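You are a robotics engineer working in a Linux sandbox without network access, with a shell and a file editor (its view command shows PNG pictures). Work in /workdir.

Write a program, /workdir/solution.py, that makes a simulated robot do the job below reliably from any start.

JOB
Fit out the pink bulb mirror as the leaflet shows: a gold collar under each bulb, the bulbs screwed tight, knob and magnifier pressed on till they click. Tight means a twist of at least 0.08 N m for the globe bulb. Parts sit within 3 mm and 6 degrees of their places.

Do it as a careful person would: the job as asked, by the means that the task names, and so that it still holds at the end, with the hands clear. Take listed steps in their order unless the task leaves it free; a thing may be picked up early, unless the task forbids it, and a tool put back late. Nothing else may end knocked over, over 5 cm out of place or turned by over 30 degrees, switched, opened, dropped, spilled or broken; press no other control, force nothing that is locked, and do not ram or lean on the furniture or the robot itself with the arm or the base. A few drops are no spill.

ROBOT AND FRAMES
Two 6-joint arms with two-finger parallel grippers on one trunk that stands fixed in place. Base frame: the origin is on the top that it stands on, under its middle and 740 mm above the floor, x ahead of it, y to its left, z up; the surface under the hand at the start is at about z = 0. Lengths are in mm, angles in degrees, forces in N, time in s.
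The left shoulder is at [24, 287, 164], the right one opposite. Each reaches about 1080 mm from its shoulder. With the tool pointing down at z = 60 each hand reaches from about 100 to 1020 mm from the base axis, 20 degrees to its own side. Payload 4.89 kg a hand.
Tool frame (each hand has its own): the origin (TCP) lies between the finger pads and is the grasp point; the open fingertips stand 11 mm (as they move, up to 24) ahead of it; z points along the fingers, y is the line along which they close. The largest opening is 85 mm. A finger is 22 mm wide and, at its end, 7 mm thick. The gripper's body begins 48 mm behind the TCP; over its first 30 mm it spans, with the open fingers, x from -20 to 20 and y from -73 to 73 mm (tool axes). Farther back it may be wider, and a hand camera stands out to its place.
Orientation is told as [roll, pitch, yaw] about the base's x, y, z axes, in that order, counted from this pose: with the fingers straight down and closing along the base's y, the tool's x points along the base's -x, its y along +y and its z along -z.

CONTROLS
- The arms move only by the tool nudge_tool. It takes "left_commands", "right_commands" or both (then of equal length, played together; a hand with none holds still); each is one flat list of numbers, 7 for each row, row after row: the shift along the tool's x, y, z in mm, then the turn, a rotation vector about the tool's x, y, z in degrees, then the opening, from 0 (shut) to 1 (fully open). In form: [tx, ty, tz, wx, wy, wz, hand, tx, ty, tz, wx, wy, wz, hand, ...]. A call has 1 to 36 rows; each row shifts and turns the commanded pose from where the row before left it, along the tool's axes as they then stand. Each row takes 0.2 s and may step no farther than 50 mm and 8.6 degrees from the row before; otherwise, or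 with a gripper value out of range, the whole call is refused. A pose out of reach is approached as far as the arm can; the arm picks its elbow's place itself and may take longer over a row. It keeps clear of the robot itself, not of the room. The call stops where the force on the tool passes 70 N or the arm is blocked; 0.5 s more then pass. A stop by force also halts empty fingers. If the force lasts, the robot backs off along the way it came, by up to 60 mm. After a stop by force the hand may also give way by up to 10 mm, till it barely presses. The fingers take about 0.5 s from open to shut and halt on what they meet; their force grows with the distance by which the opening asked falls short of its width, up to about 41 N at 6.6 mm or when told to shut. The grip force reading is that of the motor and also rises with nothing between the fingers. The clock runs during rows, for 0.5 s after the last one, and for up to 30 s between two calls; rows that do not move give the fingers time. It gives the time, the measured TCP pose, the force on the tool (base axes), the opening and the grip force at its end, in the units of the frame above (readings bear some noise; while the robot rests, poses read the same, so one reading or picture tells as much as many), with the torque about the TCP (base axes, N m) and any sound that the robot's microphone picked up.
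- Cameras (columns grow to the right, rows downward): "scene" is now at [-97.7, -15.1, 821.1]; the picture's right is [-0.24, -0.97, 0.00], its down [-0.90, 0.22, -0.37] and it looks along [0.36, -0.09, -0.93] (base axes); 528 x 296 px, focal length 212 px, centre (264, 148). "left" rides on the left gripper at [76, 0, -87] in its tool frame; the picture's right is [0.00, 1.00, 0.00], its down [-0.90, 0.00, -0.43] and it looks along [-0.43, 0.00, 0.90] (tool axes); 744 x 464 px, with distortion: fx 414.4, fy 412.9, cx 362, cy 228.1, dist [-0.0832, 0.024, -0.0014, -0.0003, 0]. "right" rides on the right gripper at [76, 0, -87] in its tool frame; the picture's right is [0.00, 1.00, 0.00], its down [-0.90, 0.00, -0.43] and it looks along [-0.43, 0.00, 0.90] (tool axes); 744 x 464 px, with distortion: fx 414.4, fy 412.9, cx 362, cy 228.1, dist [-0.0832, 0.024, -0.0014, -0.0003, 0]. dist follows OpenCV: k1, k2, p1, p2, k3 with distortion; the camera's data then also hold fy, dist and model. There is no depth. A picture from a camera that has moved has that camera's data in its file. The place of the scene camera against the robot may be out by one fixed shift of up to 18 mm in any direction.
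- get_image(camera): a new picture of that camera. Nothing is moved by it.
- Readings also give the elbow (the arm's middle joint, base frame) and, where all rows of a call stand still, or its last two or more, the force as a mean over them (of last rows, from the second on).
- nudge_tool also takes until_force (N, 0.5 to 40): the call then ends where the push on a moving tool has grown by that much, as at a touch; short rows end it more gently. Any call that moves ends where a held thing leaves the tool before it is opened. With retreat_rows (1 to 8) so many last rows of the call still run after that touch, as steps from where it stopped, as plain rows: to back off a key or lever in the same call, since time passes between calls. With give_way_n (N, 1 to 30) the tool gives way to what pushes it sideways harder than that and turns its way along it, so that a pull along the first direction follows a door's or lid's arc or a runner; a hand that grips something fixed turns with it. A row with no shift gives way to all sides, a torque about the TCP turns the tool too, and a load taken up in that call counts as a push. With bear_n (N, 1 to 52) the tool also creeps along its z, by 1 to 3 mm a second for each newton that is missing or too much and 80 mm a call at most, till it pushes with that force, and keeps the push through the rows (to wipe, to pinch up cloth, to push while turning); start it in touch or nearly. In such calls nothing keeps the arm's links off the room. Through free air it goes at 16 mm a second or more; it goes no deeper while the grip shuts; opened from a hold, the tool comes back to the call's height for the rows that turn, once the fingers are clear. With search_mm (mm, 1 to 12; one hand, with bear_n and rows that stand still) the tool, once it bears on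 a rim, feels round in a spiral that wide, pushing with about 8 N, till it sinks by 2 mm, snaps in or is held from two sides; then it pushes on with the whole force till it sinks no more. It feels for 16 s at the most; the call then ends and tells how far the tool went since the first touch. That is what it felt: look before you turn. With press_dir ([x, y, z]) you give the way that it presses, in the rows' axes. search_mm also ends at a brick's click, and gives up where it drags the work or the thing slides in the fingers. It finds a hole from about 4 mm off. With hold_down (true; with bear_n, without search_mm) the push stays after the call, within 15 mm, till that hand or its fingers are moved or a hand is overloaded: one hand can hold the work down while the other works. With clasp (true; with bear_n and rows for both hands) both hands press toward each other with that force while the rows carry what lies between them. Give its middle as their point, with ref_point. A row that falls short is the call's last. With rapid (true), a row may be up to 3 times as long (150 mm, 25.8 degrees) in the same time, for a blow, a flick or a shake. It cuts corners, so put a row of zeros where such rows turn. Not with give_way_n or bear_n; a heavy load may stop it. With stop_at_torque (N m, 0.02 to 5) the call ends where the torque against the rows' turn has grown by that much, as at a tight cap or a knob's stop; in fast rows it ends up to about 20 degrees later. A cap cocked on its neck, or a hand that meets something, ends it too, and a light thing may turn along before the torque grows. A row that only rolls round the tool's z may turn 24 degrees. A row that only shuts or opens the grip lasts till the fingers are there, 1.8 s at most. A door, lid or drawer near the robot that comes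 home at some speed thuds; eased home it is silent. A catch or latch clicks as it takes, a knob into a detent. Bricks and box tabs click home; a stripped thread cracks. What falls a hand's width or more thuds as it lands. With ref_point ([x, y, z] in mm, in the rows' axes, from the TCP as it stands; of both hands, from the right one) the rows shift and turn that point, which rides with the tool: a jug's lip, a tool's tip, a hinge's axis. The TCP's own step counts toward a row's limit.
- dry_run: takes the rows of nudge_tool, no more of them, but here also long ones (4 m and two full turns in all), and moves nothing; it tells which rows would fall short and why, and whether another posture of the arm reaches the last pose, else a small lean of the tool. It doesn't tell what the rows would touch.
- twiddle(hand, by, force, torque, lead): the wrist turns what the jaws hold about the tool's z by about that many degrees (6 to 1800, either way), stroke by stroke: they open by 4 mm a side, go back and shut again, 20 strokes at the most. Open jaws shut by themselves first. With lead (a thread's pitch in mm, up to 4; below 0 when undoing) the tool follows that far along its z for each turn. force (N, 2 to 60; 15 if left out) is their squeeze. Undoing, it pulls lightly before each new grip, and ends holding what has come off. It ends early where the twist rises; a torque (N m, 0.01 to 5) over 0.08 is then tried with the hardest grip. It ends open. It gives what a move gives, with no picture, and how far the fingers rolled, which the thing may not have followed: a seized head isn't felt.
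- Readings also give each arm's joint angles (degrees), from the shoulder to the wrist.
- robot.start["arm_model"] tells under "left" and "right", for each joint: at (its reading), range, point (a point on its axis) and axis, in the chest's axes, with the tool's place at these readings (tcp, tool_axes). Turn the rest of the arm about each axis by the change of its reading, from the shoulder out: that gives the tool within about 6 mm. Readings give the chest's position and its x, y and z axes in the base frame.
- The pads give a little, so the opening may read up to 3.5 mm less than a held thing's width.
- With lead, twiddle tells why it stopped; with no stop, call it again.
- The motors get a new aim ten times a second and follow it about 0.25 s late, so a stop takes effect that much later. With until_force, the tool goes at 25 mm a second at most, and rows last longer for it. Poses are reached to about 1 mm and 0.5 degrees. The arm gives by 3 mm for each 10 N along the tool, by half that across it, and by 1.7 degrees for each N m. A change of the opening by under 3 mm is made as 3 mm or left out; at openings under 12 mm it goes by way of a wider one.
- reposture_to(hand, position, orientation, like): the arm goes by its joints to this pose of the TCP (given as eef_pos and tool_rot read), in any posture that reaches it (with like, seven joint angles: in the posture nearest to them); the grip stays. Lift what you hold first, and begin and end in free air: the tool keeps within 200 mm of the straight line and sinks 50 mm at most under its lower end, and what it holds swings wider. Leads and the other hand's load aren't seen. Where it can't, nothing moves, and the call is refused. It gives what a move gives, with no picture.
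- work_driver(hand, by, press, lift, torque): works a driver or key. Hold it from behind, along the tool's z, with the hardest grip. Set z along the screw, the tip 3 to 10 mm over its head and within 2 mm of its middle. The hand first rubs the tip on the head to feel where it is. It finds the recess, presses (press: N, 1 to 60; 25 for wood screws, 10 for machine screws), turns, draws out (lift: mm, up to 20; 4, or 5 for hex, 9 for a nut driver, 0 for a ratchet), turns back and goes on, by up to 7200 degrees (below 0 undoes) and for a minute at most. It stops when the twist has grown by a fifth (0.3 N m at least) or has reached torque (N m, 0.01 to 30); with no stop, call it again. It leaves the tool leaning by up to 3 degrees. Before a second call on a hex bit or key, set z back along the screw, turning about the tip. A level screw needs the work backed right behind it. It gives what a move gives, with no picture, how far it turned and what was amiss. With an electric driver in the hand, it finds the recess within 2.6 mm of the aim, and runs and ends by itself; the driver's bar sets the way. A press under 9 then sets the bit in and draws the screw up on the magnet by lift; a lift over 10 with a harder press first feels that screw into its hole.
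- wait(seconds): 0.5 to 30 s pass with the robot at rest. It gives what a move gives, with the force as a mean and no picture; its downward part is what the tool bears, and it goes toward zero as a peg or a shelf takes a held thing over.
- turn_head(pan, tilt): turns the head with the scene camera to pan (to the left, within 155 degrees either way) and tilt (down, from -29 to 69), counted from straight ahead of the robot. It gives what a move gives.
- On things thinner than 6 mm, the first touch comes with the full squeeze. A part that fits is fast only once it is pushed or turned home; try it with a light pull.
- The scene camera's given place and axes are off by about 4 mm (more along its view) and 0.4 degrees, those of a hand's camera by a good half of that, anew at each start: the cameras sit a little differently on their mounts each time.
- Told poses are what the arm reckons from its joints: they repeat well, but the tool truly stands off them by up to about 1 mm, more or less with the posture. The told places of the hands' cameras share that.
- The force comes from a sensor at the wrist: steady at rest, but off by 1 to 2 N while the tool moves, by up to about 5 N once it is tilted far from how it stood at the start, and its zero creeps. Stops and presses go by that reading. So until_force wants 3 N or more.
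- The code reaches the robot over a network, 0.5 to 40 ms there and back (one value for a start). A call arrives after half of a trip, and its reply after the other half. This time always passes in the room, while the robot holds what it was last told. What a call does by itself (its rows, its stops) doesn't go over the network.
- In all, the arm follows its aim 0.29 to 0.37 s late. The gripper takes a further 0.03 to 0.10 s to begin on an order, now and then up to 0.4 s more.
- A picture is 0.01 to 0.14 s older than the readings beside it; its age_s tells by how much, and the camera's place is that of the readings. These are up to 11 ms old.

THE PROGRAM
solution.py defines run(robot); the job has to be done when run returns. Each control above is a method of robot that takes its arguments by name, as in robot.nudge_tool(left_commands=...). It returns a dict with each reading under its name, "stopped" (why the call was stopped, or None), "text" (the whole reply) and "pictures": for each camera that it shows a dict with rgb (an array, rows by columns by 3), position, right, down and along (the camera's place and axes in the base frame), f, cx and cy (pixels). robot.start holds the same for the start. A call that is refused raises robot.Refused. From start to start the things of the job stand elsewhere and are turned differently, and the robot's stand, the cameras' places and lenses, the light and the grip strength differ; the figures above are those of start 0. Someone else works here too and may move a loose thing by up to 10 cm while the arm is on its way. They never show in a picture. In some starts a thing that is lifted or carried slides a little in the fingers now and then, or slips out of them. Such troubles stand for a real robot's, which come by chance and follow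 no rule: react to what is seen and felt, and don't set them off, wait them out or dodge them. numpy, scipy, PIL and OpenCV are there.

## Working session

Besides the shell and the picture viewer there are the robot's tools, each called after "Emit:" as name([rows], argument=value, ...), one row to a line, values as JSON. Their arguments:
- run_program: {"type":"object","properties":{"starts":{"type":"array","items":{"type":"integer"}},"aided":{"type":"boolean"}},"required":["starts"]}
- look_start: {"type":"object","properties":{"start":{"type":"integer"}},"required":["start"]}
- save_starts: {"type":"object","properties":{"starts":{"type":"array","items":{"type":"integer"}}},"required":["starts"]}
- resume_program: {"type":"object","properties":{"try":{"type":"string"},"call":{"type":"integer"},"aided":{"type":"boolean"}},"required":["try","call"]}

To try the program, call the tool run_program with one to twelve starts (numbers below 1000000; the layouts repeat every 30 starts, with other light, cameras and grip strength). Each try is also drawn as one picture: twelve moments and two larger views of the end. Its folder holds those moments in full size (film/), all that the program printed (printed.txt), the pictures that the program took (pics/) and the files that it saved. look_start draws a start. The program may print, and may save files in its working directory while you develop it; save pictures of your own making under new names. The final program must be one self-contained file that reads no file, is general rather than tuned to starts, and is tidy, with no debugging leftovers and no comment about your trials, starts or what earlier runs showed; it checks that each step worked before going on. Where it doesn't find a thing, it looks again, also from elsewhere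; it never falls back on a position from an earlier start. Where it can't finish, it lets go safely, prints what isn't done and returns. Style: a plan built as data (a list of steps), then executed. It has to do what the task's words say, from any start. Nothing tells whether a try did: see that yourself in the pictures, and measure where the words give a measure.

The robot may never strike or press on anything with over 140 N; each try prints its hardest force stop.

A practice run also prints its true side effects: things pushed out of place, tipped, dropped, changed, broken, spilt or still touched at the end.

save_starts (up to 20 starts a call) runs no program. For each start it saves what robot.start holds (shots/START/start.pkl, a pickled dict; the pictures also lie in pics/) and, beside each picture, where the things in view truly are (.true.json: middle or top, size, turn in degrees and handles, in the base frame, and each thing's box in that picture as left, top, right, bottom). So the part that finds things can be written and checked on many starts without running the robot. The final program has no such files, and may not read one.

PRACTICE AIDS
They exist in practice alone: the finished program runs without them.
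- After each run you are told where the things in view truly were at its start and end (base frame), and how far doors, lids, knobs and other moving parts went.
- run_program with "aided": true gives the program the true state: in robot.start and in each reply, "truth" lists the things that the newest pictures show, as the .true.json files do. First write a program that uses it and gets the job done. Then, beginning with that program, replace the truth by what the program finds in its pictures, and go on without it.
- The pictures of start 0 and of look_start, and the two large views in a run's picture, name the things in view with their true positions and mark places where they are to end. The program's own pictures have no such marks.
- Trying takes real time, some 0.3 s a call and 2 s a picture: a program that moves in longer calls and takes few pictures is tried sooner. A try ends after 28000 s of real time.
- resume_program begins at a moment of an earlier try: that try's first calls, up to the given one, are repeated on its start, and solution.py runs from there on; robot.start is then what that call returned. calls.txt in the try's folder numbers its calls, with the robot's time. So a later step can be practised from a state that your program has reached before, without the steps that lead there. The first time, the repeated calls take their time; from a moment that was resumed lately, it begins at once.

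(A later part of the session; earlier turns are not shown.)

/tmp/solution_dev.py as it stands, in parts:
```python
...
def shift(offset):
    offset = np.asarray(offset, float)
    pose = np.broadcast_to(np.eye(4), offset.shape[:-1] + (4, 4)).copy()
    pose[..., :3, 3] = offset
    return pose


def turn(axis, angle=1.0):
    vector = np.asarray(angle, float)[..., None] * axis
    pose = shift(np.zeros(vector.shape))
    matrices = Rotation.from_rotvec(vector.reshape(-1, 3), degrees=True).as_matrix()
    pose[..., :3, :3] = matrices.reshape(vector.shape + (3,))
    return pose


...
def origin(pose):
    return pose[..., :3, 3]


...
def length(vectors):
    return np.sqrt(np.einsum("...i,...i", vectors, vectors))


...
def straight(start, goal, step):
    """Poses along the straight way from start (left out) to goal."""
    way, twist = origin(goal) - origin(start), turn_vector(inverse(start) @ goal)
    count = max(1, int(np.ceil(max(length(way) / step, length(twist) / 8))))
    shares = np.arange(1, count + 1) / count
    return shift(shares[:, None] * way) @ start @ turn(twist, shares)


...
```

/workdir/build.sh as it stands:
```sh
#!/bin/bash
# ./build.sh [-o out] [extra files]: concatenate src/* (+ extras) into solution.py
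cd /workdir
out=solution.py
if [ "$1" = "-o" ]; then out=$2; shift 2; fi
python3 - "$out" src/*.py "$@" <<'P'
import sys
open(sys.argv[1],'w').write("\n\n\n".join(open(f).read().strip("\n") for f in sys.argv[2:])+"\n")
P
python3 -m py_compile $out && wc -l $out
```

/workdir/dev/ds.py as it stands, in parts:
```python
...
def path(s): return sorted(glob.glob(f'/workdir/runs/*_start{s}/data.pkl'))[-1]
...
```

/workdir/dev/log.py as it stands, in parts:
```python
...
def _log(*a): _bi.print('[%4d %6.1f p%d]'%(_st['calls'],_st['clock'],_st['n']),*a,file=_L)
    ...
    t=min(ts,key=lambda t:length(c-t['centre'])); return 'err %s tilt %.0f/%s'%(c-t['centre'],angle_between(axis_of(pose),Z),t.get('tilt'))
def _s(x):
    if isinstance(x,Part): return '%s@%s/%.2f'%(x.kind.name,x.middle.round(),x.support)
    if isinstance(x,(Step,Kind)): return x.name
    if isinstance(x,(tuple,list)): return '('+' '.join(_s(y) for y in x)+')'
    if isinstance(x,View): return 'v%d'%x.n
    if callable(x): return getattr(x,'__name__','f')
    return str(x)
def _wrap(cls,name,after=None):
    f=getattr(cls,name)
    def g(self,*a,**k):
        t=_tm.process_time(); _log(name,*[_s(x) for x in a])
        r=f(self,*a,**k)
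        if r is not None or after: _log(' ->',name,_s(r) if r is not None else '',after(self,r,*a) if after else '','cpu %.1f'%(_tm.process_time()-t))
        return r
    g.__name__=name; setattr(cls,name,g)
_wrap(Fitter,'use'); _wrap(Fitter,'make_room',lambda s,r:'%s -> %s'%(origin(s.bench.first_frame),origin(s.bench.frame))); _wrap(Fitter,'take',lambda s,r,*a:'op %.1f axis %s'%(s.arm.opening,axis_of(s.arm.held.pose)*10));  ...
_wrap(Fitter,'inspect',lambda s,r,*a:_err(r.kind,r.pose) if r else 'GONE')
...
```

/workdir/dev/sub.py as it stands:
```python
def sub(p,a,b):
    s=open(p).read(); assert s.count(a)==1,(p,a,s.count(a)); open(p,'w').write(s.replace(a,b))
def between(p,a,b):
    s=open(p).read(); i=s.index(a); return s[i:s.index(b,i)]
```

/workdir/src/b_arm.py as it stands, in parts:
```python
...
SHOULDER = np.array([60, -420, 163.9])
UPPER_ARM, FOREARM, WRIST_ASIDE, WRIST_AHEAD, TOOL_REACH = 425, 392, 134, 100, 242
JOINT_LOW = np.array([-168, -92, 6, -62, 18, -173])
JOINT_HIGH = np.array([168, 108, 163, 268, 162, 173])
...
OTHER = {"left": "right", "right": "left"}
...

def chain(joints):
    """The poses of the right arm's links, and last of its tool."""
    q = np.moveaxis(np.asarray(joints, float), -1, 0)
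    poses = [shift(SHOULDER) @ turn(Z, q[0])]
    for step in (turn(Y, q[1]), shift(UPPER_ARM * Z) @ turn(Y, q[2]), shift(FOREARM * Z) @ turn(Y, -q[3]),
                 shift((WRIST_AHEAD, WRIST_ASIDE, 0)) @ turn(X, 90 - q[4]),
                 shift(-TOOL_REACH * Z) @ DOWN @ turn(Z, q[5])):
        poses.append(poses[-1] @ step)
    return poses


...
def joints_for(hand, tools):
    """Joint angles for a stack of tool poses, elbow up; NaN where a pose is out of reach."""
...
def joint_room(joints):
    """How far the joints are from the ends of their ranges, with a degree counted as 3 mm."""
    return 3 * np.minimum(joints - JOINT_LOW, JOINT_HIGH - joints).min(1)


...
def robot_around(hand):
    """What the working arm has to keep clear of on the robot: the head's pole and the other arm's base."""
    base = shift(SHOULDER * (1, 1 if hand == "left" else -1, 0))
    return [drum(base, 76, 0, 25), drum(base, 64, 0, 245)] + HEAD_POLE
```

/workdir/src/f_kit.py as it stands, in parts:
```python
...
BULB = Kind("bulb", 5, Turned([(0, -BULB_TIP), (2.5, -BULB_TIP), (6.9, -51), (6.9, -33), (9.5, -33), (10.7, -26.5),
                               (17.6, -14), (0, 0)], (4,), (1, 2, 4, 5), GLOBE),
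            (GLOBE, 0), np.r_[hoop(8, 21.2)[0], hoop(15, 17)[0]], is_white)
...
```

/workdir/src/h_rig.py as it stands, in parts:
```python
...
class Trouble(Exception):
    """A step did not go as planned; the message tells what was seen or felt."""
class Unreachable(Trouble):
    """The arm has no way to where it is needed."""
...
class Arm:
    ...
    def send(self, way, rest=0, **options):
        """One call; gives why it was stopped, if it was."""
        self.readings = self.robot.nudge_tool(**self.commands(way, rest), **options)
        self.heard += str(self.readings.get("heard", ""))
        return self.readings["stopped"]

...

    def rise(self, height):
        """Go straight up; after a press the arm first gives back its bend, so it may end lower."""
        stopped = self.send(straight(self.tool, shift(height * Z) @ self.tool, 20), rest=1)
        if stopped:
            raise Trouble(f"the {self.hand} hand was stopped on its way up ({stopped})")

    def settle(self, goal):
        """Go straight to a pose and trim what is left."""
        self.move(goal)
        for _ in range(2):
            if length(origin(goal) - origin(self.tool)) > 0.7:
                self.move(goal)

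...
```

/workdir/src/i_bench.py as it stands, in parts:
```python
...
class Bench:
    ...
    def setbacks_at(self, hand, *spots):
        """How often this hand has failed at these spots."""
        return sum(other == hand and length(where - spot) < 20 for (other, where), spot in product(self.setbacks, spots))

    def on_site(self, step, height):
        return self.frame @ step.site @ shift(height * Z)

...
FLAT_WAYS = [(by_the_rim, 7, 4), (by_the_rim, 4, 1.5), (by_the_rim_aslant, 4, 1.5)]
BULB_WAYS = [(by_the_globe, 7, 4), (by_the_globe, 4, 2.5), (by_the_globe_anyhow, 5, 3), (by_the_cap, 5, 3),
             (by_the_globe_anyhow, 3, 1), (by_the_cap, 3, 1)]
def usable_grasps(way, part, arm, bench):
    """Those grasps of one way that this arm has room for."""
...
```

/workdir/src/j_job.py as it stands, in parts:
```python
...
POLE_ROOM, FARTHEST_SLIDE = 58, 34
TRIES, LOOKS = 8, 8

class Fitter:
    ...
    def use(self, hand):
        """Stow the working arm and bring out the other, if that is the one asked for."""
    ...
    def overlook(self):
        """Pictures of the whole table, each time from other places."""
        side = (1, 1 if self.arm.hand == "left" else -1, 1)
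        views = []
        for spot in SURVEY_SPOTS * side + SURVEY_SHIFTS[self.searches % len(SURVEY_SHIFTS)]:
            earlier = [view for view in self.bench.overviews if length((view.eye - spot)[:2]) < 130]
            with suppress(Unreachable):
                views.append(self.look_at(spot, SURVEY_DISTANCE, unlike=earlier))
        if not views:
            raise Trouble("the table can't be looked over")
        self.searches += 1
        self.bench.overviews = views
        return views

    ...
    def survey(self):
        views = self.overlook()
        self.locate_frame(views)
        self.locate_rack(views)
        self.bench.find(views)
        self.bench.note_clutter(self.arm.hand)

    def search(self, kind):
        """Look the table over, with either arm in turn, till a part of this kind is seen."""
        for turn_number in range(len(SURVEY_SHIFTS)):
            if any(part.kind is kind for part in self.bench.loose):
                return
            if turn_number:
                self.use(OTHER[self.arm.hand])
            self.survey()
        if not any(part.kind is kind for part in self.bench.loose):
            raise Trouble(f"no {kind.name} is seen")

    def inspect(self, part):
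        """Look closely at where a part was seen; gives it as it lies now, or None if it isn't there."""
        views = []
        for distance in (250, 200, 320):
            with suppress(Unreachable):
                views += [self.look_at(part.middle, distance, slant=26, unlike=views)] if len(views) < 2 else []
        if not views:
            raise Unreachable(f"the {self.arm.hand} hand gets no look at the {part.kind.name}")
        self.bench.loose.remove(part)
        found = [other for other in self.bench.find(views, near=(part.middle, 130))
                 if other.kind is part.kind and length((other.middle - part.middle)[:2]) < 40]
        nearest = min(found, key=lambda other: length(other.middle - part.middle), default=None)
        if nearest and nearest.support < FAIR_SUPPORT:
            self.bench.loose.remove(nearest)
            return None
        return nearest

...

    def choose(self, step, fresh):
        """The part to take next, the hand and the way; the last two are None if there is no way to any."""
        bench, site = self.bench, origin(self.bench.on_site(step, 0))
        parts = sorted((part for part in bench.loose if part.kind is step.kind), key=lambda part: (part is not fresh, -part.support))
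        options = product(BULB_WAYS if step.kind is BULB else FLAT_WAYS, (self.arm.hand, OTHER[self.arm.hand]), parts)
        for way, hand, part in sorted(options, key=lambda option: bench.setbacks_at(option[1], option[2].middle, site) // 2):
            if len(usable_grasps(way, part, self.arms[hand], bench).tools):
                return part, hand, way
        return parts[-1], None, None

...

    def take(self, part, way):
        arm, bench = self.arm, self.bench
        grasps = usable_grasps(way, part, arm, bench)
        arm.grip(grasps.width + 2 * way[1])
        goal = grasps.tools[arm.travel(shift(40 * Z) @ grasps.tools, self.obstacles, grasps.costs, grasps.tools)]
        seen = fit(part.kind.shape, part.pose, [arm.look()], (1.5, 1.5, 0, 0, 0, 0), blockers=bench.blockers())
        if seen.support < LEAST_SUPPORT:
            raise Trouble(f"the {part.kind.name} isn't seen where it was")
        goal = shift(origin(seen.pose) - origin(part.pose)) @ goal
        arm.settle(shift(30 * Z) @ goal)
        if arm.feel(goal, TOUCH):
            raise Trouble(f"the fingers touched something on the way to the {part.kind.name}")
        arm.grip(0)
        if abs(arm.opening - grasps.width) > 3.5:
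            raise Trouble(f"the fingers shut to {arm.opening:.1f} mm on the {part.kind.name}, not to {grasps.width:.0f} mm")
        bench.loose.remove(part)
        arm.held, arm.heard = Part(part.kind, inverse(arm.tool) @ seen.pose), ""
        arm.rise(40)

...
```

```bash
cd /workdir; python3 - <<'P'
import sys; sys.path.insert(0,'dev')
from sub import *
J='src/j_job.py'
sub('src/b_arm.py','JOINT_LOW = np.array([-168, -92, 6, -62, 18, -173])','JOINT_LOW = np.array([-168, -92, 22, -62, 18, -173])')
sub('src/b_arm.py','''    base = shift(SHOULDER * (1, 1 if hand == "left" else -1, 0))
''','''    base = shift(foot_of(OTHER[hand]))
''')
sub('src/b_arm.py','''def chain(joints):''','''def foot_of(hand):
    return SHOULDER * (1, 1 if hand == "right" else -1, 0)


def chain(joints):''')
sub('src/h_rig.py',between('src/h_rig.py','    def rise(self','    def settle(self'),'''    def rise(self, height):
        """Go straight up, as far as the reach allows; after a press the arm first gives back its bend, so it may end lower."""
        way = straight(self.tool, shift(height * Z) @ self.tool, 20)
        way = way[joint_room(joints_for(self.hand, way)) > -15]
        stopped = len(way) and self.send(way, rest=1)
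        if stopped:
            raise Trouble(f"the {self.hand} hand was stopped on its way up ({stopped})")

''')
sub(J,between(J,'    def search(self, kind):','    def inspect(self'),'')
sub(J,'''        if not views:
            raise Unreachable(f"the {self.arm.hand} hand gets no look at the {part.kind.name}")
        self.bench.loose.remove(part)
''','''        self.bench.loose.remove(part)
        if not views:
            raise Unreachable(f"the {self.arm.hand} hand gets no look at the {part.kind.name}")
''')
sub(J,between(J,'    def choose(self, step','    def take(self'),'''    def choose(self, step, parts, fresh):
        """The part to take next, the hand and the way; the last two are None if there is no way to any."""
        def drawbacks(option):
            way, hand, part = option
            setbacks = self.bench.setbacks_at(hand, part.middle, origin(self.bench.on_site(step, 0)))
            far = length(part.middle - foot_of(hand)) > EASY_REACH
            return setbacks // 2, ways.index(way), far, part is not fresh, hand != self.arm.hand, -part.support

        ways = BULB_WAYS if step.kind is BULB else FLAT_WAYS
        for way, hand, part in sorted(product(ways, self.arms, parts), key=drawbacks):
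            if len(usable_grasps(way, part, self.arms[hand], self.bench).tools):
                return part, hand, way
        return next((part for part in parts if part is not fresh), fresh), None, None

    def pick(self, step):
        """Take a part for this step, right after a close look at it. With none in sight, the arms search in turn."""
        fresh, searcher = None, self.arm.hand
        for _ in range(LOOKS):
            parts = [part for part in self.bench.loose if part.kind is step.kind]
            if not parts:
                self.use(searcher)
                self.survey()
                searcher = OTHER[searcher]
                continue
            part, hand, way = self.choose(step, parts, fresh)
            if part is fresh and hand is None:
                break
            try:
                if part is fresh and hand == self.arm.hand:
                    return self.take(part, way)
                self.use(hand or min(self.arms, key=lambda one: abs(length(part.middle - foot_of(one)) - 500)))
                fresh = self.inspect(part)
            except Trouble as trouble:
                self.bench.setbacks += [(self.arm.hand, part.middle)] * (2 if isinstance(trouble, Unreachable) else 1)
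                raise
        raise Trouble(f"no {step.kind.name} is found that there is room to take")

''')
sub(J,'TRIES, LOOKS = 8, 8','EASY_REACH = 760\nTRIES, LOOKS = 8, 8')
sub('dev/log.py',"_wrap(Fitter,'choose');","_wrap(Fitter,'choose');") 
P
grep -n "SURVEY_SHIFTS\|searches" src/*.py
```

```text
src/j_job.py:7:SURVEY_SHIFTS = np.array([(0, 0, 0), (0, 0, 0), (70, -90, 0), (70, 90, 0)])
src/j_job.py:22:        self.searches = 0
src/j_job.py:57:        for spot in SURVEY_SPOTS * side + SURVEY_SHIFTS[self.searches % len(SURVEY_SHIFTS)]:
src/j_job.py:63:        self.searches += 1
```

```bash
cd /workdir; sed -i "s/def _s(x):/def _s(x):\n    if isinstance(x,list) and len(x)>12: return '[%d]'%len(x)/" dev/log.py; python3 - <<'P'
import sys; sys.path.insert(0,'dev')
from sub import *
sub('dev/log.py',"t=_tm.process_time(); _log(name,*[_s(x) for x in a])","t=_tm.process_time(); name!='choose' and _log(name,*[_s(x) for x in a])")
P
./build.sh dev/log.py; df -h /workdir | tail -1; du -sh runs
```

```text
1806 solution.py
/dev/vda        252G  7.8G   74G  10% /
6.2G	runs
```

Emit:
run_program(starts=[28,45,48,49,50,51,52,53,54,55,56,57], aided=true)

```text
start 28: the program ran to its end; ended at 1250 s after 521 calls; force stops 0; side effects: none; picture: runs/022_start28/film.png
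truly, at the start (base frame, mm): mirror frame middle [330.0, -75.0, 26.0], turned -90.0 degrees; bulb collar middle [338.0, 147.0, 7.0], turned -11.0 degrees; bulb collar middle [449.0, 205.0, 7.0], turned -46.0 degrees; bulb collar middle [506.0, 337.0, 7.0], turned 176.0 degrees; bulb collar middle [328.0, 241.0, 7.0], turned -180.0 degrees; bulb collar middle [569.0, 182.0, 7.0], turned 9.0 degrees; globe bulb middle [124.0, -123.0, 17.0], turned 127.0 degrees; globe bulb middle [381.0, -436.0, 17.0], turned 24.0 degrees; globe bulb middle [205.0, -430.0, 17.0], turned 37.0 degrees; globe bulb middle [28.0, -163.0, 17.0], turned 96.0 degrees; globe bulb middle [627.0, -376.0, 17.0], turned -79.0 degrees; dimmer knob middle [499.0, 57.0, 10.0], turned -98.0 degrees; round magnifier middle [458.0, 129.0, 7.0], turned 9.0 degrees; mirror leaflet middle [634.0, -85.0, 133.0], turned -90.0 degrees; grommet cover middle [417.0, 375.0, 7.0], turned -90.0 degrees; bulb rack middle [355.0, -320.0, 15.0], turned -90.0 degrees
truly, at the end (base frame, mm): mirror frame middle [327.0, -76.0, 26.0], turned -90.0 degrees; bulb collar middle [283.0, -194.0, 35.0], turned -92.0 degrees; bulb collar middle [429.0, -76.0, 35.0], turned -55.0 degrees; bulb collar middle [387.0, 43.0, 35.0], turned 116.0 degrees; bulb collar middle [282.0, 42.0, 35.0], turned 130.0 degrees; bulb collar middle [388.0, -193.0, 35.0], turned -51.0 degrees; globe bulb middle [429.0, -75.0, 68.0], turned -163.0 degrees; globe bulb middle [387.0, 43.0, 68.0], turned -96.0 degrees; globe bulb middle [282.0, 42.0, 68.0], turned -152.0 degrees; globe bulb middle [388.0, -193.0, 68.0], turned -145.0 degrees; globe bulb middle [283.0, -194.0, 68.0], turned 71.0 degrees; dimmer knob middle [223.0, -138.0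, 41.0], turned -118.0 degrees; round magnifier middle [225.0, -21.0, 38.0], turned -30.0 degrees; bulb rack middle [355.0, -320.0, 15.0], turned -90.0 degrees; mirror leaflet middle [634.0, -85.0, 133.0], turned -90.0 degrees
[97] collar 1: the collar isn't seen where it was
[1250] The mirror is fitted out.

start 45: the program ran to its end; ended at 1169 s after 475 calls; force stops 0; side effects: none; picture: runs/022_start45/film.png
truly, at the start (base frame, mm): mirror frame middle [284.0, 14.0, 26.0], turned -4.0 degrees; bulb collar middle [283.0, 246.0, 7.0], turned 30.0 degrees; bulb collar middle [364.0, 276.0, 7.0], turned -10.0 degrees; bulb collar middle [389.0, 371.0, 7.0], turned -116.0 degrees; bulb collar middle [497.0, 395.0, 7.0], turned -149.0 degrees; bulb collar middle [433.0, 259.0, 7.0], turned 88.0 degrees; globe bulb middle [132.0, -288.0, 17.0], turned -119.0 degrees; globe bulb middle [297.0, -220.0, 46.0], turned -90.0 degrees; globe bulb middle [430.0, -165.0, 17.0], turned 153.0 degrees; globe bulb middle [393.0, -316.0, 17.0], turned -136.0 degrees; globe bulb middle [237.0, -334.0, 17.0], turned -68.0 degrees; dimmer knob middle [156.0, 301.0, 10.0], turned -37.0 degrees; round magnifier middle [525.0, 270.0, 7.0], turned 114.0 degrees; mirror leaflet middle [614.0, -32.0, 133.0], turned -90.0 degrees; bulb rack middle [355.0, -220.0, 15.0], turned -90.0 degrees; grommet cover middle [417.0, 475.0, 7.0], turned -90.0 degrees
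truly, at the end (base frame, mm): mirror frame middle [284.0, 13.0, 26.0], turned -4.0 degrees; bulb collar middle [406.0, 66.0, 35.0], turned -24.0 degrees; bulb collar middle [291.0, 115.0, 35.0], turned -54.0 degrees; bulb collar middle [399.0, -40.0, 35.0], turned -160.0 degrees; bulb collar middle [163.0, -24.0, 35.0], turned 158.0 degrees; bulb collar middle [170.0, 81.0, 35.0], turned 64.0 degrees; globe bulb middle [405.0, 66.0, 68.0], turned -94.0 degrees; globe bulb middle [290.0, 115.0, 68.0], turned -103.0 degrees; globe bulb middle [163.0, -24.0, 68.0], turned 10.0 degrees; globe bulb middle [170.0, 81.0, 68.0], turned -34.0 degrees; globe bulb middle [399.0, -39.0, 68.0], turned -83.0 degrees; dimmer knob middle [339.0, -94.0, 41.0], turned -79.0 degrees; round magnifier middle [222.0, -85.0, 38.0], turned 51.0 degrees; bulb rack middle [355.0, -220.0, 15.0], turned -90.0 degrees; mirror leaflet middle [614.0, -32.0, 133.0], turned -90.0 degrees
[1169] The mirror is fitted out.

start 48: the program ran to its end; ended at 1172 s after 491 calls; force stops 0; side effects: none; picture: runs/022_start48/film.png
truly, at the start (base frame, mm): mirror frame middle [334.0, 17.0, 26.0], turned -92.0 degrees; bulb collar middle [327.0, 252.0, 7.0], turned -166.0 degrees; bulb collar middle [328.0, 373.0, 7.0], turned -31.0 degrees; bulb collar middle [252.0, 278.0, 7.0], turned 66.0 degrees; bulb collar middle [469.0, 378.0, 7.0], turned 109.0 degrees; bulb collar middle [400.0, 221.0, 7.0], turned 95.0 degrees; globe bulb middle [123.0, -50.0, 17.0], turned -147.0 degrees; globe bulb middle [447.0, -163.0, 31.0], turned -49.0 degrees; globe bulb middle [138.0, -138.0, 17.0], turned 132.0 degrees; globe bulb middle [166.0, -283.0, 17.0], turned -2.0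 degrees; globe bulb middle [485.0, -361.0, 17.0], turned -52.0 degrees; dimmer knob middle [566.0, 299.0, 10.0], turned -161.0 degrees; round magnifier middle [476.0, 274.0, 7.0], turned -92.0 degrees; mirror leaflet middle [624.0, 25.0, 133.0], turned -90.0 degrees; cable grommet middle [437.0, 555.0, 10.0], turned -90.0 degrees; grommet cover middle [417.0, 475.0, 7.0], turned -90.0 degrees
truly, at the end (base frame, mm): mirror frame middle [333.0, 18.0, 26.0], turned -92.0 degrees; bulb collar middle [396.0, 134.0, 35.0], turned 162.0 degrees; bulb collar middle [389.0, -102.0, 35.0], turned -102.0 degrees; bulb collar middle [292.0, 137.0, 35.0], turned 36.0 degrees; bulb collar middle [435.0, 15.0, 35.0], turned 47.0 degrees; bulb collar middle [284.0, -99.0, 35.0], turned 83.0 degrees; globe bulb middle [435.0, 15.0, 68.0], turned 177.0 degrees; globe bulb middle [389.0, -102.0, 68.0], turned -100.0 degrees; globe bulb middle [397.0, 134.0, 68.0], turned -79.0 degrees; globe bulb middle [284.0, -99.0, 68.0], turned 140.0 degrees; globe bulb middle [292.0, 137.0, 68.0], turned -72.0 degrees; dimmer knob middle [227.0, -41.0, 41.0], turned 147.0 degrees; round magnifier middle [233.0, 76.0, 38.0], turned -144.0 degrees; bulb rack middle [355.0, -220.0, 15.0], turned -90.0 degrees; mirror leaflet middle [624.0, 25.0, 133.0], turned -90.0 degrees
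[147] collar 2: the collar isn't seen where it was
[1172] The mirror is fitted out.

start 49: the program ran to its end; ended at 1190 s after 491 calls; force stops 0; side effects: none; picture: runs/022_start49/film.png
truly, at the start (base frame, mm): mirror frame middle [330.0, 25.0, 26.0], turned -90.0 degrees; bulb collar middle [75.0, 177.0, 7.0], turned 143.0 degrees; bulb collar middle [236.0, 335.0, 7.0], turned 124.0 degrees; bulb collar middle [441.0, 252.0, 7.0], turned -135.0 degrees; bulb collar middle [234.0, 241.0, 7.0], turned 34.0 degrees; bulb collar middle [356.0, 279.0, 7.0], turned 32.0 degrees; globe bulb middle [348.0, -362.0, 17.0], turned -54.0 degrees; globe bulb middle [525.0, -341.0, 17.0], turned -138.0 degrees; globe bulb middle [212.0, -307.0, 17.0], turned -23.0 degrees; globe bulb middle [537.0, -209.0, 17.0], turned -74.0 degrees; globe bulb middle [85.0, -101.0, 17.0], turned -137.0 degrees; dimmer knob middle [507.0, 275.0, 10.0], turned -62.0 degrees; round magnifier middle [529.0, 360.0, 7.0], turned 93.0 degrees; mirror leaflet middle [624.0, 25.0, 133.0], turned -90.0 degrees; bulb rack middle [355.0, -220.0, 15.0], turned -90.0 degrees
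truly, at the end (base frame, mm): mirror frame middle [328.0, 25.0, 26.0], turned -89.0 degrees; bulb collar middle [284.0, -93.0, 35.0], turned 73.0 degrees; bulb collar middle [281.0, 143.0, 35.0], turned 124.0 degrees; bulb collar middle [390.0, -92.0, 35.0], turned 156.0 degrees; bulb collar middle [387.0, 144.0, 35.0], turned -6.0 degrees; bulb collar middle [429.0, 27.0, 35.0], turned -20.0 degrees; globe bulb middle [386.0, 144.0, 68.0], turned -173.0 degrees; globe bulb middle [281.0, 143.0, 68.0], turned -28.0 degrees; globe bulb middle [389.0, -92.0, 68.0], turned 10.0 degrees; globe bulb middle [284.0, -93.0, 68.0], turned -72.0 degrees; globe bulb middle [430.0, 27.0, 68.0], turned 154.0 degrees; dimmer knob middle [224.0, -38.0, 41.0], turned -122.0 degrees; round magnifier middle [225.0, 79.0, 38.0], turned 64.0 degrees; bulb rack middle [355.0, -220.0, 15.0], turned -90.0 degrees; mirror leaflet middle [624.0, 25.0, 133.0], turned -90.0 degrees
[1190] The mirror is fitted out.

start 50: the program ran to its end; ended at 1210 s after 479 calls; force stops 0; side effects: none; picture: runs/022_start50/film.png
truly, at the start (base frame, mm): mirror frame middle [259.0, -7.0, 26.0], turned 179.0 degrees; bulb collar middle [440.0, 317.0, 7.0], turned -60.0 degrees; bulb collar middle [327.0, 220.0, 7.0], turned -110.0 degrees; bulb collar middle [423.0, 221.0, 7.0], turned 174.0 degrees; bulb collar middle [207.0, 177.0, 7.0], turned -81.0 degrees; bulb collar middle [517.0, 254.0, 7.0], turned 125.0 degrees; globe bulb middle [234.0, -348.0, 17.0], turned 88.0 degrees; globe bulb middle [511.0, -317.0, 17.0], turned 74.0 degrees; globe bulb middle [273.0, -189.0, 17.0], turned 0.0 degrees; globe bulb middle [325.0, -403.0, 17.0], turned -100.0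 degrees; globe bulb middle [51.0, -98.0, 17.0], turned 75.0 degrees; dimmer knob middle [138.0, 202.0, 10.0], turned 51.0 degrees; round magnifier middle [357.0, 324.0, 7.0], turned 151.0 degrees; mirror leaflet middle [577.0, -55.0, 133.0], turned -92.0 degrees; grommet cover middle [367.0, 425.0, 7.0], turned -90.0 degrees; cable grommet middle [387.0, 505.0, 10.0], turned -90.0 degrees
truly, at the end (base frame, mm): mirror frame middle [258.0, -8.0, 26.0], turned 179.0 degrees; bulb collar middle [377.0, 35.0, 35.0], turned -84.0 degrees; bulb collar middle [374.0, -71.0, 35.0], turned -101.0 degrees; bulb collar middle [139.0, -66.0, 35.0], turned 126.0 degrees; bulb collar middle [141.0, 40.0, 35.0], turned -142.0 degrees; bulb collar middle [256.0, -110.0, 35.0], turned 93.0 degrees; globe bulb middle [141.0, 40.0, 68.0], turned -41.0 degrees; globe bulb middle [377.0, 34.0, 68.0], turned -122.0 degrees; globe bulb middle [139.0, -65.0, 68.0], turned -48.0 degrees; globe bulb middle [374.0, -71.0, 68.0], turned -72.0 degrees; globe bulb middle [255.0, -110.0, 68.0], turned -15.0 degrees; dimmer knob middle [198.0, 98.0, 41.0], turned 50.0 degrees; round magnifier middle [315.0, 93.0, 38.0], turned 140.0 degrees; bulb rack middle [305.0, -270.0, 15.0], turned -90.0 degrees; mirror leaflet middle [577.0, -55.0, 133.0], turned -92.0 degrees
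[104] collar 1: the collar isn't seen where it was
[1210] The mirror is fitted out.

start 51: the program ran to its end; ended at 1182 s after 484 calls; force stops 0; side effects: none; picture: runs/022_start51/film.png
truly, at the start (base frame, mm): mirror frame middle [330.0, 75.0, 26.0], turned -90.0 degrees; bulb collar middle [40.0, 272.0, 7.0], turned 53.0 degrees; bulb collar middle [221.0, 310.0, 7.0], turned 124.0 degrees; bulb collar middle [298.0, 297.0, 7.0], turned -96.0 degrees; bulb collar middle [254.0, 420.0, 7.0], turned -158.0 degrees; bulb collar middle [415.0, 318.0, 7.0], turned 102.0 degrees; globe bulb middle [287.0, -112.0, 17.0], turned 49.0 degrees; globe bulb middle [557.0, -226.0, 17.0], turned -92.0 degrees; globe bulb middle [357.0, -117.0, 17.0], turned -168.0 degrees; globe bulb middle [197.0, -265.0, 17.0], turned -156.0 degrees; globe bulb middle [471.0, -170.0, 46.0], turned -90.0 degrees; dimmer knob middle [476.0, 418.0, 10.0], turned -49.0 degrees; round magnifier middle [617.0, 381.0, 7.0], turned 160.0 degrees; grommet cover middle [417.0, 525.0, 7.0], turned -90.0 degrees; mirror leaflet middle [611.0, 94.0, 133.0], turned -90.0 degrees; cable grommet middle [437.0, 605.0, 10.0], turned -90.0 degrees
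truly, at the end (base frame, mm): mirror frame middle [327.0, 75.0, 26.0], turned -89.0 degrees; bulb collar middle [284.0, -44.0, 35.0], turned 24.0 degrees; bulb collar middle [386.0, 194.0, 35.0], turned 106.0 degrees; bulb collar middle [389.0, -42.0, 35.0], turned -175.0 degrees; bulb collar middle [281.0, 192.0, 35.0], turned 163.0 degrees; bulb collar middle [429.0, 76.0, 35.0], turned 63.0 degrees; globe bulb middle [386.0, 194.0, 68.0], turned -138.0 degrees; globe bulb middle [281.0, 192.0, 68.0], turned -52.0 degrees; globe bulb middle [284.0, -44.0, 68.0], turned -57.0 degrees; globe bulb middle [389.0, -42.0, 68.0], turned -87.0 degrees; globe bulb middle [429.0, 76.0, 68.0], turned -69.0 degrees; dimmer knob middle [224.0, 12.0, 41.0], turned -118.0 degrees; round magnifier middle [225.0, 129.0, 38.0], turned 121.0 degrees; bulb rack middle [355.0, -170.0, 15.0], turned -90.0 degrees
[1182] The mirror is fitted out.

start 52: the program ran to its end; ended at 1169 s after 481 calls; force stops 0; side effects: none; picture: runs/022_start52/film.png
truly, at the start (base frame, mm): mirror frame middle [254.0, 5.0, 26.0], turned -158.0 degrees; bulb collar middle [215.0, 227.0, 7.0], turned -2.0 degrees; bulb collar middle [122.0, 281.0, 7.0], turned -48.0 degrees; bulb collar middle [449.0, 261.0, 7.0], turned -80.0 degrees; bulb collar middle [224.0, 305.0, 7.0], turned 106.0 degrees; bulb collar middle [330.0, 259.0, 7.0], turned -14.0 degrees; globe bulb middle [239.0, -220.0, 46.0], turned -90.0 degrees; globe bulb middle [419.0, -286.0, 17.0], turned -118.0 degrees; globe bulb middle [374.0, -344.0, 17.0], turned 0.0 degrees; globe bulb middle [510.0, -349.0, 17.0], turned -33.0 degrees; globe bulb middle [183.0, -319.0, 17.0], turned -115.0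 degrees; dimmer knob middle [488.0, 323.0, 10.0], turned -149.0 degrees; round magnifier middle [325.0, 377.0, 7.0], turned -12.0 degrees; mirror leaflet middle [612.0, 38.0, 133.0], turned -91.0 degrees; bulb rack middle [355.0, -220.0, 15.0], turned -90.0 degrees; grommet cover middle [417.0, 475.0, 7.0], turned -90.0 degrees
truly, at the end (base frame, mm): mirror frame middle [259.0, 1.0, 26.0], turned -158.0 degrees; bulb collar middle [132.0, -2.0, 35.0], turned 0.0 degrees; bulb collar middle [351.0, 88.0, 35.0], turned -75.0 degrees; bulb collar middle [298.0, -93.0, 35.0], turned -125.0 degrees; bulb collar middle [391.0, -9.0, 35.0], turned 76.0 degrees; bulb collar middle [173.0, -100.0, 35.0], turned -32.0 degrees; globe bulb middle [298.0, -93.0, 68.0], turned -69.0 degrees; globe bulb middle [391.0, -9.0, 68.0], turned 79.0 degrees; globe bulb middle [133.0, -2.0, 68.0], turned -28.0 degrees; globe bulb middle [351.0, 88.0, 68.0], turned -69.0 degrees; globe bulb middle [173.0, -99.0, 68.0], turned -114.0 degrees; dimmer knob middle [162.0, 74.0, 41.0], turned 152.0 degrees; round magnifier middle [271.0, 116.0, 38.0], turned -30.0 degrees; bulb rack middle [355.0, -220.0, 15.0], turned -90.0 degrees; mirror leaflet middle [612.0, 38.0, 133.0], turned -91.0 degrees
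[1169] The mirror is fitted out.

start 53: the program ran to its end; ended at 1198 s after 489 calls; force stops 0; side effects: none; picture: runs/022_start53/film.png
truly, at the start (base frame, mm): mirror frame middle [330.0, -75.0, 26.0], turned -90.0 degrees; bulb collar middle [318.0, 152.0, 7.0], turned 113.0 degrees; bulb collar middle [61.0, 82.0, 7.0], turned 176.0 degrees; bulb collar middle [442.0, 315.0, 7.0], turned -90.0 degrees; bulb collar middle [168.0, 209.0, 7.0], turned -92.0 degrees; bulb collar middle [483.0, 117.0, 7.0], turned -5.0 degrees; globe bulb middle [559.0, -349.0, 17.0], turned -47.0 degrees; globe bulb middle [80.0, -258.0, 17.0], turned 141.0 degrees; globe bulb middle [327.0, -254.0, 17.0], turned -21.0 degrees; globe bulb middle [217.0, -285.0, 46.0], turned -86.0 degrees; globe bulb middle [367.0, -378.0, 17.0], turned -150.0 degrees; dimmer knob middle [421.0, 108.0, 10.0], turned -137.0 degrees; round magnifier middle [452.0, 209.0, 7.0], turned -135.0 degrees; mirror leaflet middle [624.0, -54.0, 133.0], turned -90.0 degrees; bulb rack middle [355.0, -320.0, 15.0], turned -90.0 degrees
truly, at the end (base frame, mm): mirror frame middle [328.0, -74.0, 26.0], turned -90.0 degrees; bulb collar middle [430.0, -75.0, 35.0], turned 133.0 degrees; bulb collar middle [284.0, 44.0, 35.0], turned -164.0 degrees; bulb collar middle [388.0, -193.0, 35.0], turned -150.0 degrees; bulb collar middle [283.0, -192.0, 35.0], turned -122.0 degrees; bulb collar middle [388.0, 43.0, 35.0], turned -15.0 degrees; globe bulb middle [388.0, 44.0, 68.0], turned -68.0 degrees; globe bulb middle [388.0, -192.0, 68.0], turned 72.0 degrees; globe bulb middle [283.0, 44.0, 68.0], turned -76.0 degrees; globe bulb middle [430.0, -74.0, 68.0], turned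 -76.0 degrees; globe bulb middle [283.0, -192.0, 68.0], turned 77.0 degrees; dimmer knob middle [224.0, -136.0, 41.0], turned 173.0 degrees; round magnifier middle [226.0, -19.0, 38.0], turned -165.0 degrees; grommet cover middle [417.0, 375.0, 7.0], turned -90.0 degrees; pin block middle [302.0, 460.0, 10.0], turned -90.0 degrees; cable grommet middle [437.0, 455.0, 10.0], turned -90.0 degrees
[1198] The mirror is fitted out.

start 54: the program ran to its end; ended at 3135 s after 1546 calls; force stops 0; side effects: none; picture: runs/022_start54/film.png
truly, at the start (base frame, mm): mirror frame middle [267.0, 16.0, 26.0], turned -176.0 degrees; bulb collar middle [183.0, 235.0, 7.0], turned -35.0 degrees; bulb collar middle [480.0, 199.0, 7.0], turned -8.0 degrees; bulb collar middle [491.0, 323.0, 7.0], turned 117.0 degrees; bulb collar middle [383.0, 240.0, 7.0], turned 141.0 degrees; bulb collar middle [411.0, 411.0, 7.0], turned -22.0 degrees; globe bulb middle [172.0, -329.0, 17.0], turned -59.0 degrees; globe bulb middle [363.0, -154.0, 17.0], turned 128.0 degrees; globe bulb middle [505.0, -334.0, 17.0], turned -26.0 degrees; globe bulb middle [281.0, -323.0, 17.0], turned -56.0 degrees; globe bulb middle [533.0, -233.0, 17.0], turned 121.0 degrees; dimmer knob middle [543.0, 396.0, 10.0], turned -25.0 degrees; round magnifier middle [300.0, 274.0, 7.0], turned -136.0 degrees; mirror leaflet middle [624.0, 25.0, 133.0], turned -90.0 degrees; bulb rack middle [355.0, -220.0, 15.0], turned -90.0 degrees
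truly, at the end (base frame, mm): mirror frame middle [267.0, 16.0, 26.0], turned -176.0 degrees; bulb collar middle [381.0, 69.0, 35.0], turned -100.0 degrees; bulb collar middle [146.0, 52.0, 35.0], turned -72.0 degrees; bulb collar middle [275.0, -86.0, 35.0], turned 80.0 degrees; bulb collar middle [389.0, -35.0, 35.0], turned 133.0 degrees; bulb collar middle [153.0, -52.0, 35.0], turned -108.0 degrees; globe bulb middle [172.0, -329.0, 17.0], turned -59.0 degrees; globe bulb middle [363.0, -154.0, 17.0], turned 128.0 degrees; globe bulb middle [505.0, -334.0, 17.0], turned -26.0 degrees; globe bulb middle [281.0, -323.0, 17.0], turned -56.0 degrees; globe bulb middle [533.0, -233.0, 17.0], turned 121.0 degrees; dimmer knob middle [555.0, 505.0, 10.0], turned 31.0 degrees; round magnifier middle [300.0, 274.0, 7.0], turned -136.0 degrees; bulb rack middle [355.0, -220.0, 15.0], turned -90.0 degrees; mirror leaflet middle [624.0, 25.0, 133.0], turned -90.0 degrees
[319] knob: the left hand ended 340 mm off its way (stopped in row 9 (left hand): the held thing left the tool; the commanded pose is now the measured one)
[801] knob: no knob is found that there is room to take
[1143] knob: no knob is found that there is room to take
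[1559] knob: no knob is found that there is room to take
[1969] knob: no knob is found that there is room to take
[2346] knob: no knob is found that there is room to take
[2783] knob: no knob is found that there is room to take
[3130] knob: no knob is found that there is room to take
[3132] knob: given up
[3135] Not done: knob, magnifier, bulb 1, bulb 2, bulb 3, bulb 4, bulb 5

start 55: the program ran to its end; ended at 1162 s after 478 calls; force stops 0; side effects: none; picture: runs/022_start55/film.png
truly, at the start (base frame, mm): mirror frame middle [300.0, 40.0, 26.0], turned 2.0 degrees; bulb collar middle [311.0, 317.0, 7.0], turned 62.0 degrees; bulb collar middle [231.0, 350.0, 7.0], turned 169.0 degrees; bulb collar middle [168.0, 244.0, 7.0], turned 168.0 degrees; bulb collar middle [373.0, 230.0, 7.0], turned 109.0 degrees; globe bulb middle [457.0, -261.0, 17.0], turned -107.0 degrees; globe bulb middle [373.0, -284.0, 17.0], turned 55.0 degrees; globe bulb middle [-2.0, -148.0, 17.0], turned -96.0 degrees; globe bulb middle [363.0, -170.0, 46.0], turned -90.0 degrees; globe bulb middle [220.0, -258.0, 17.0], turned 173.0 degrees; dimmer knob middle [102.0, 249.0, 10.0], turned -159.0 degrees; round magnifier middle [455.0, 340.0, 7.0], turned 26.0 degrees; mirror leaflet middle [580.0, 47.0, 133.0], turned -90.0 degrees; bulb rack middle [305.0, -170.0, 15.0], turned -90.0 degrees
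truly, at the end (base frame, mm): mirror frame middle [297.0, 38.0, 26.0], turned 2.0 degrees; bulb collar middle [413.0, 104.0, 35.0], turned 4.0 degrees; bulb collar middle [181.0, -12.0, 35.0], turned -158.0 degrees; bulb collar middle [417.0, -3.0, 35.0], turned 151.0 degrees; bulb collar middle [177.0, 93.0, 35.0], turned 134.0 degrees; bulb collar middle [293.0, 140.0, 35.0], turned 82.0 degrees; globe bulb middle [177.0, 93.0, 68.0], turned -42.0 degrees; globe bulb middle [417.0, -2.0, 68.0], turned -121.0 degrees; globe bulb middle [181.0, -12.0, 68.0], turned -129.0 degrees; globe bulb middle [293.0, 140.0, 68.0], turned -37.0 degrees; globe bulb middle [413.0, 103.0, 68.0], turned -58.0 degrees; dimmer knob middle [364.0, -63.0, 41.0], turned 162.0 degrees; round magnifier middle [247.0, -66.0, 38.0], turned -21.0 degrees; bulb rack middle [305.0, -170.0, 15.0], turned -90.0 degrees; mirror leaflet middle [580.0, 47.0, 133.0], turned -90.0 degrees
truly, parts that move: returns carton left bottom flap turns from 90 (shut) to 0 (open) degrees: 0 at the start, 0 to 0 on the way, 0 at the end
[1049] bulb 5: the bulb can't be made out on its site
[1162] The mirror is fitted out.

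start 56: the program ran to its end; ended at 1171 s after 463 calls; force stops 0; side effects: none; picture: runs/022_start56/film.png
truly, at the start (base frame, mm): mirror frame middle [369.0, -2.0, 26.0], turned -90.0 degrees; bulb collar middle [401.0, 342.0, 7.0], turned 154.0 degrees; bulb collar middle [265.0, 355.0, 7.0], turned -159.0 degrees; bulb collar middle [160.0, 111.0, 7.0], turned 107.0 degrees; bulb collar middle [309.0, 251.0, 7.0], turned -163.0 degrees; bulb collar middle [74.0, 125.0, 7.0], turned -45.0 degrees; globe bulb middle [73.0, -102.0, 17.0], turned 35.0 degrees; globe bulb middle [378.0, -314.0, 17.0], turned 21.0 degrees; globe bulb middle [255.0, -315.0, 17.0], turned -77.0 degrees; globe bulb middle [454.0, -339.0, 17.0], turned -150.0 degrees; globe bulb middle [614.0, -274.0, 17.0], turned -10.0 degrees; dimmer knob middle [216.0, 184.0, 10.0], turned 72.0 degrees; round magnifier middle [601.0, 283.0, 7.0], turned 78.0 degrees; mirror leaflet middle [634.0, 18.0, 133.0], turned -90.0 degrees; bulb rack middle [355.0, -220.0, 15.0], turned -90.0 degrees
truly, at the end (base frame, mm): mirror frame middle [369.0, -2.0, 26.0], turned -90.0 degrees; bulb collar middle [324.0, -121.0, 35.0], turned 134.0 degrees; bulb collar middle [430.0, -120.0, 35.0], turned 131.0 degrees; bulb collar middle [323.0, 115.0, 35.0], turned 117.0 degrees; bulb collar middle [471.0, -1.0, 35.0], turned 167.0 degrees; bulb collar middle [427.0, 116.0, 35.0], turned 15.0 degrees; globe bulb middle [430.0, -120.0, 68.0], turned 75.0 degrees; globe bulb middle [428.0, 116.0, 68.0], turned -104.0 degrees; globe bulb middle [471.0, -1.0, 68.0], turned 45.0 degrees; globe bulb middle [323.0, 115.0, 68.0], turned -34.0 degrees; globe bulb middle [325.0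, -121.0, 68.0], turned 145.0 degrees; dimmer knob middle [265.0, -65.0, 41.0], turned 72.0 degrees; round magnifier middle [266.0, 52.0, 38.0], turned 29.0 degrees; bulb rack middle [355.0, -220.0, 15.0], turned -90.0 degrees; mirror leaflet middle [634.0, 18.0, 133.0], turned -90.0 degrees
[1171] The mirror is fitted out.

start 57: the program ran to its end; ended at 1153 s after 473 calls; force stops 0; side effects: none; picture: runs/022_start57/film.png
truly, at the start (base frame, mm): mirror frame middle [341.0, 19.0, 26.0], turned -90.0 degrees; bulb collar middle [250.0, 247.0, 7.0], turned 12.0 degrees; bulb collar middle [64.0, 101.0, 7.0], turned -11.0 degrees; bulb collar middle [326.0, 251.0, 7.0], turned 0.0 degrees; bulb collar middle [657.0, 271.0, 7.0], turned -33.0 degrees; bulb collar middle [539.0, 216.0, 7.0], turned -55.0 degrees; globe bulb middle [303.0, -297.0, 17.0], turned -51.0 degrees; globe bulb middle [476.0, -310.0, 17.0], turned 172.0 degrees; globe bulb middle [155.0, 113.0, 17.0], turned -116.0 degrees; globe bulb middle [184.0, -327.0, 17.0], turned 138.0 degrees; globe bulb middle [416.0, -161.0, 28.0], turned -74.0 degrees; dimmer knob middle [353.0, 372.0, 10.0], turned 123.0 degrees; round magnifier middle [188.0, 361.0, 7.0], turned 165.0 degrees; mirror leaflet middle [628.0, -40.0, 133.0], turned -90.0 degrees; bulb rack middle [355.0, -220.0, 15.0], turned -90.0 degrees; grommet cover middle [417.0, 475.0, 7.0], turned -90.0 degrees
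truly, at the end (base frame, mm): mirror frame middle [341.0, 19.0, 26.0], turned -90.0 degrees; bulb collar middle [297.0, -99.0, 35.0], turned -87.0 degrees; bulb collar middle [295.0, 137.0, 35.0], turned 10.0 degrees; bulb collar middle [401.0, 137.0, 35.0], turned -30.0 degrees; bulb collar middle [401.0, -99.0, 35.0], turned -70.0 degrees; bulb collar middle [443.0, 19.0, 35.0], turned -67.0 degrees; globe bulb middle [297.0, -100.0, 68.0], turned 34.0 degrees; globe bulb middle [400.0, 137.0, 68.0], turned -75.0 degrees; globe bulb middle [402.0, -99.0, 68.0], turned 155.0 degrees; globe bulb middle [295.0, 136.0, 68.0], turned -73.0 degrees; globe bulb middle [443.0, 19.0, 68.0], turned -80.0 degrees; dimmer knob middle [237.0, -44.0, 41.0], turned 93.0 degrees; round magnifier middle [238.0, 73.0, 38.0], turned 125.0 degrees; grommet cover middle [417.0, 475.0, 7.0], turned -90.0 degrees
[1153] The mirror is fitted out.
```

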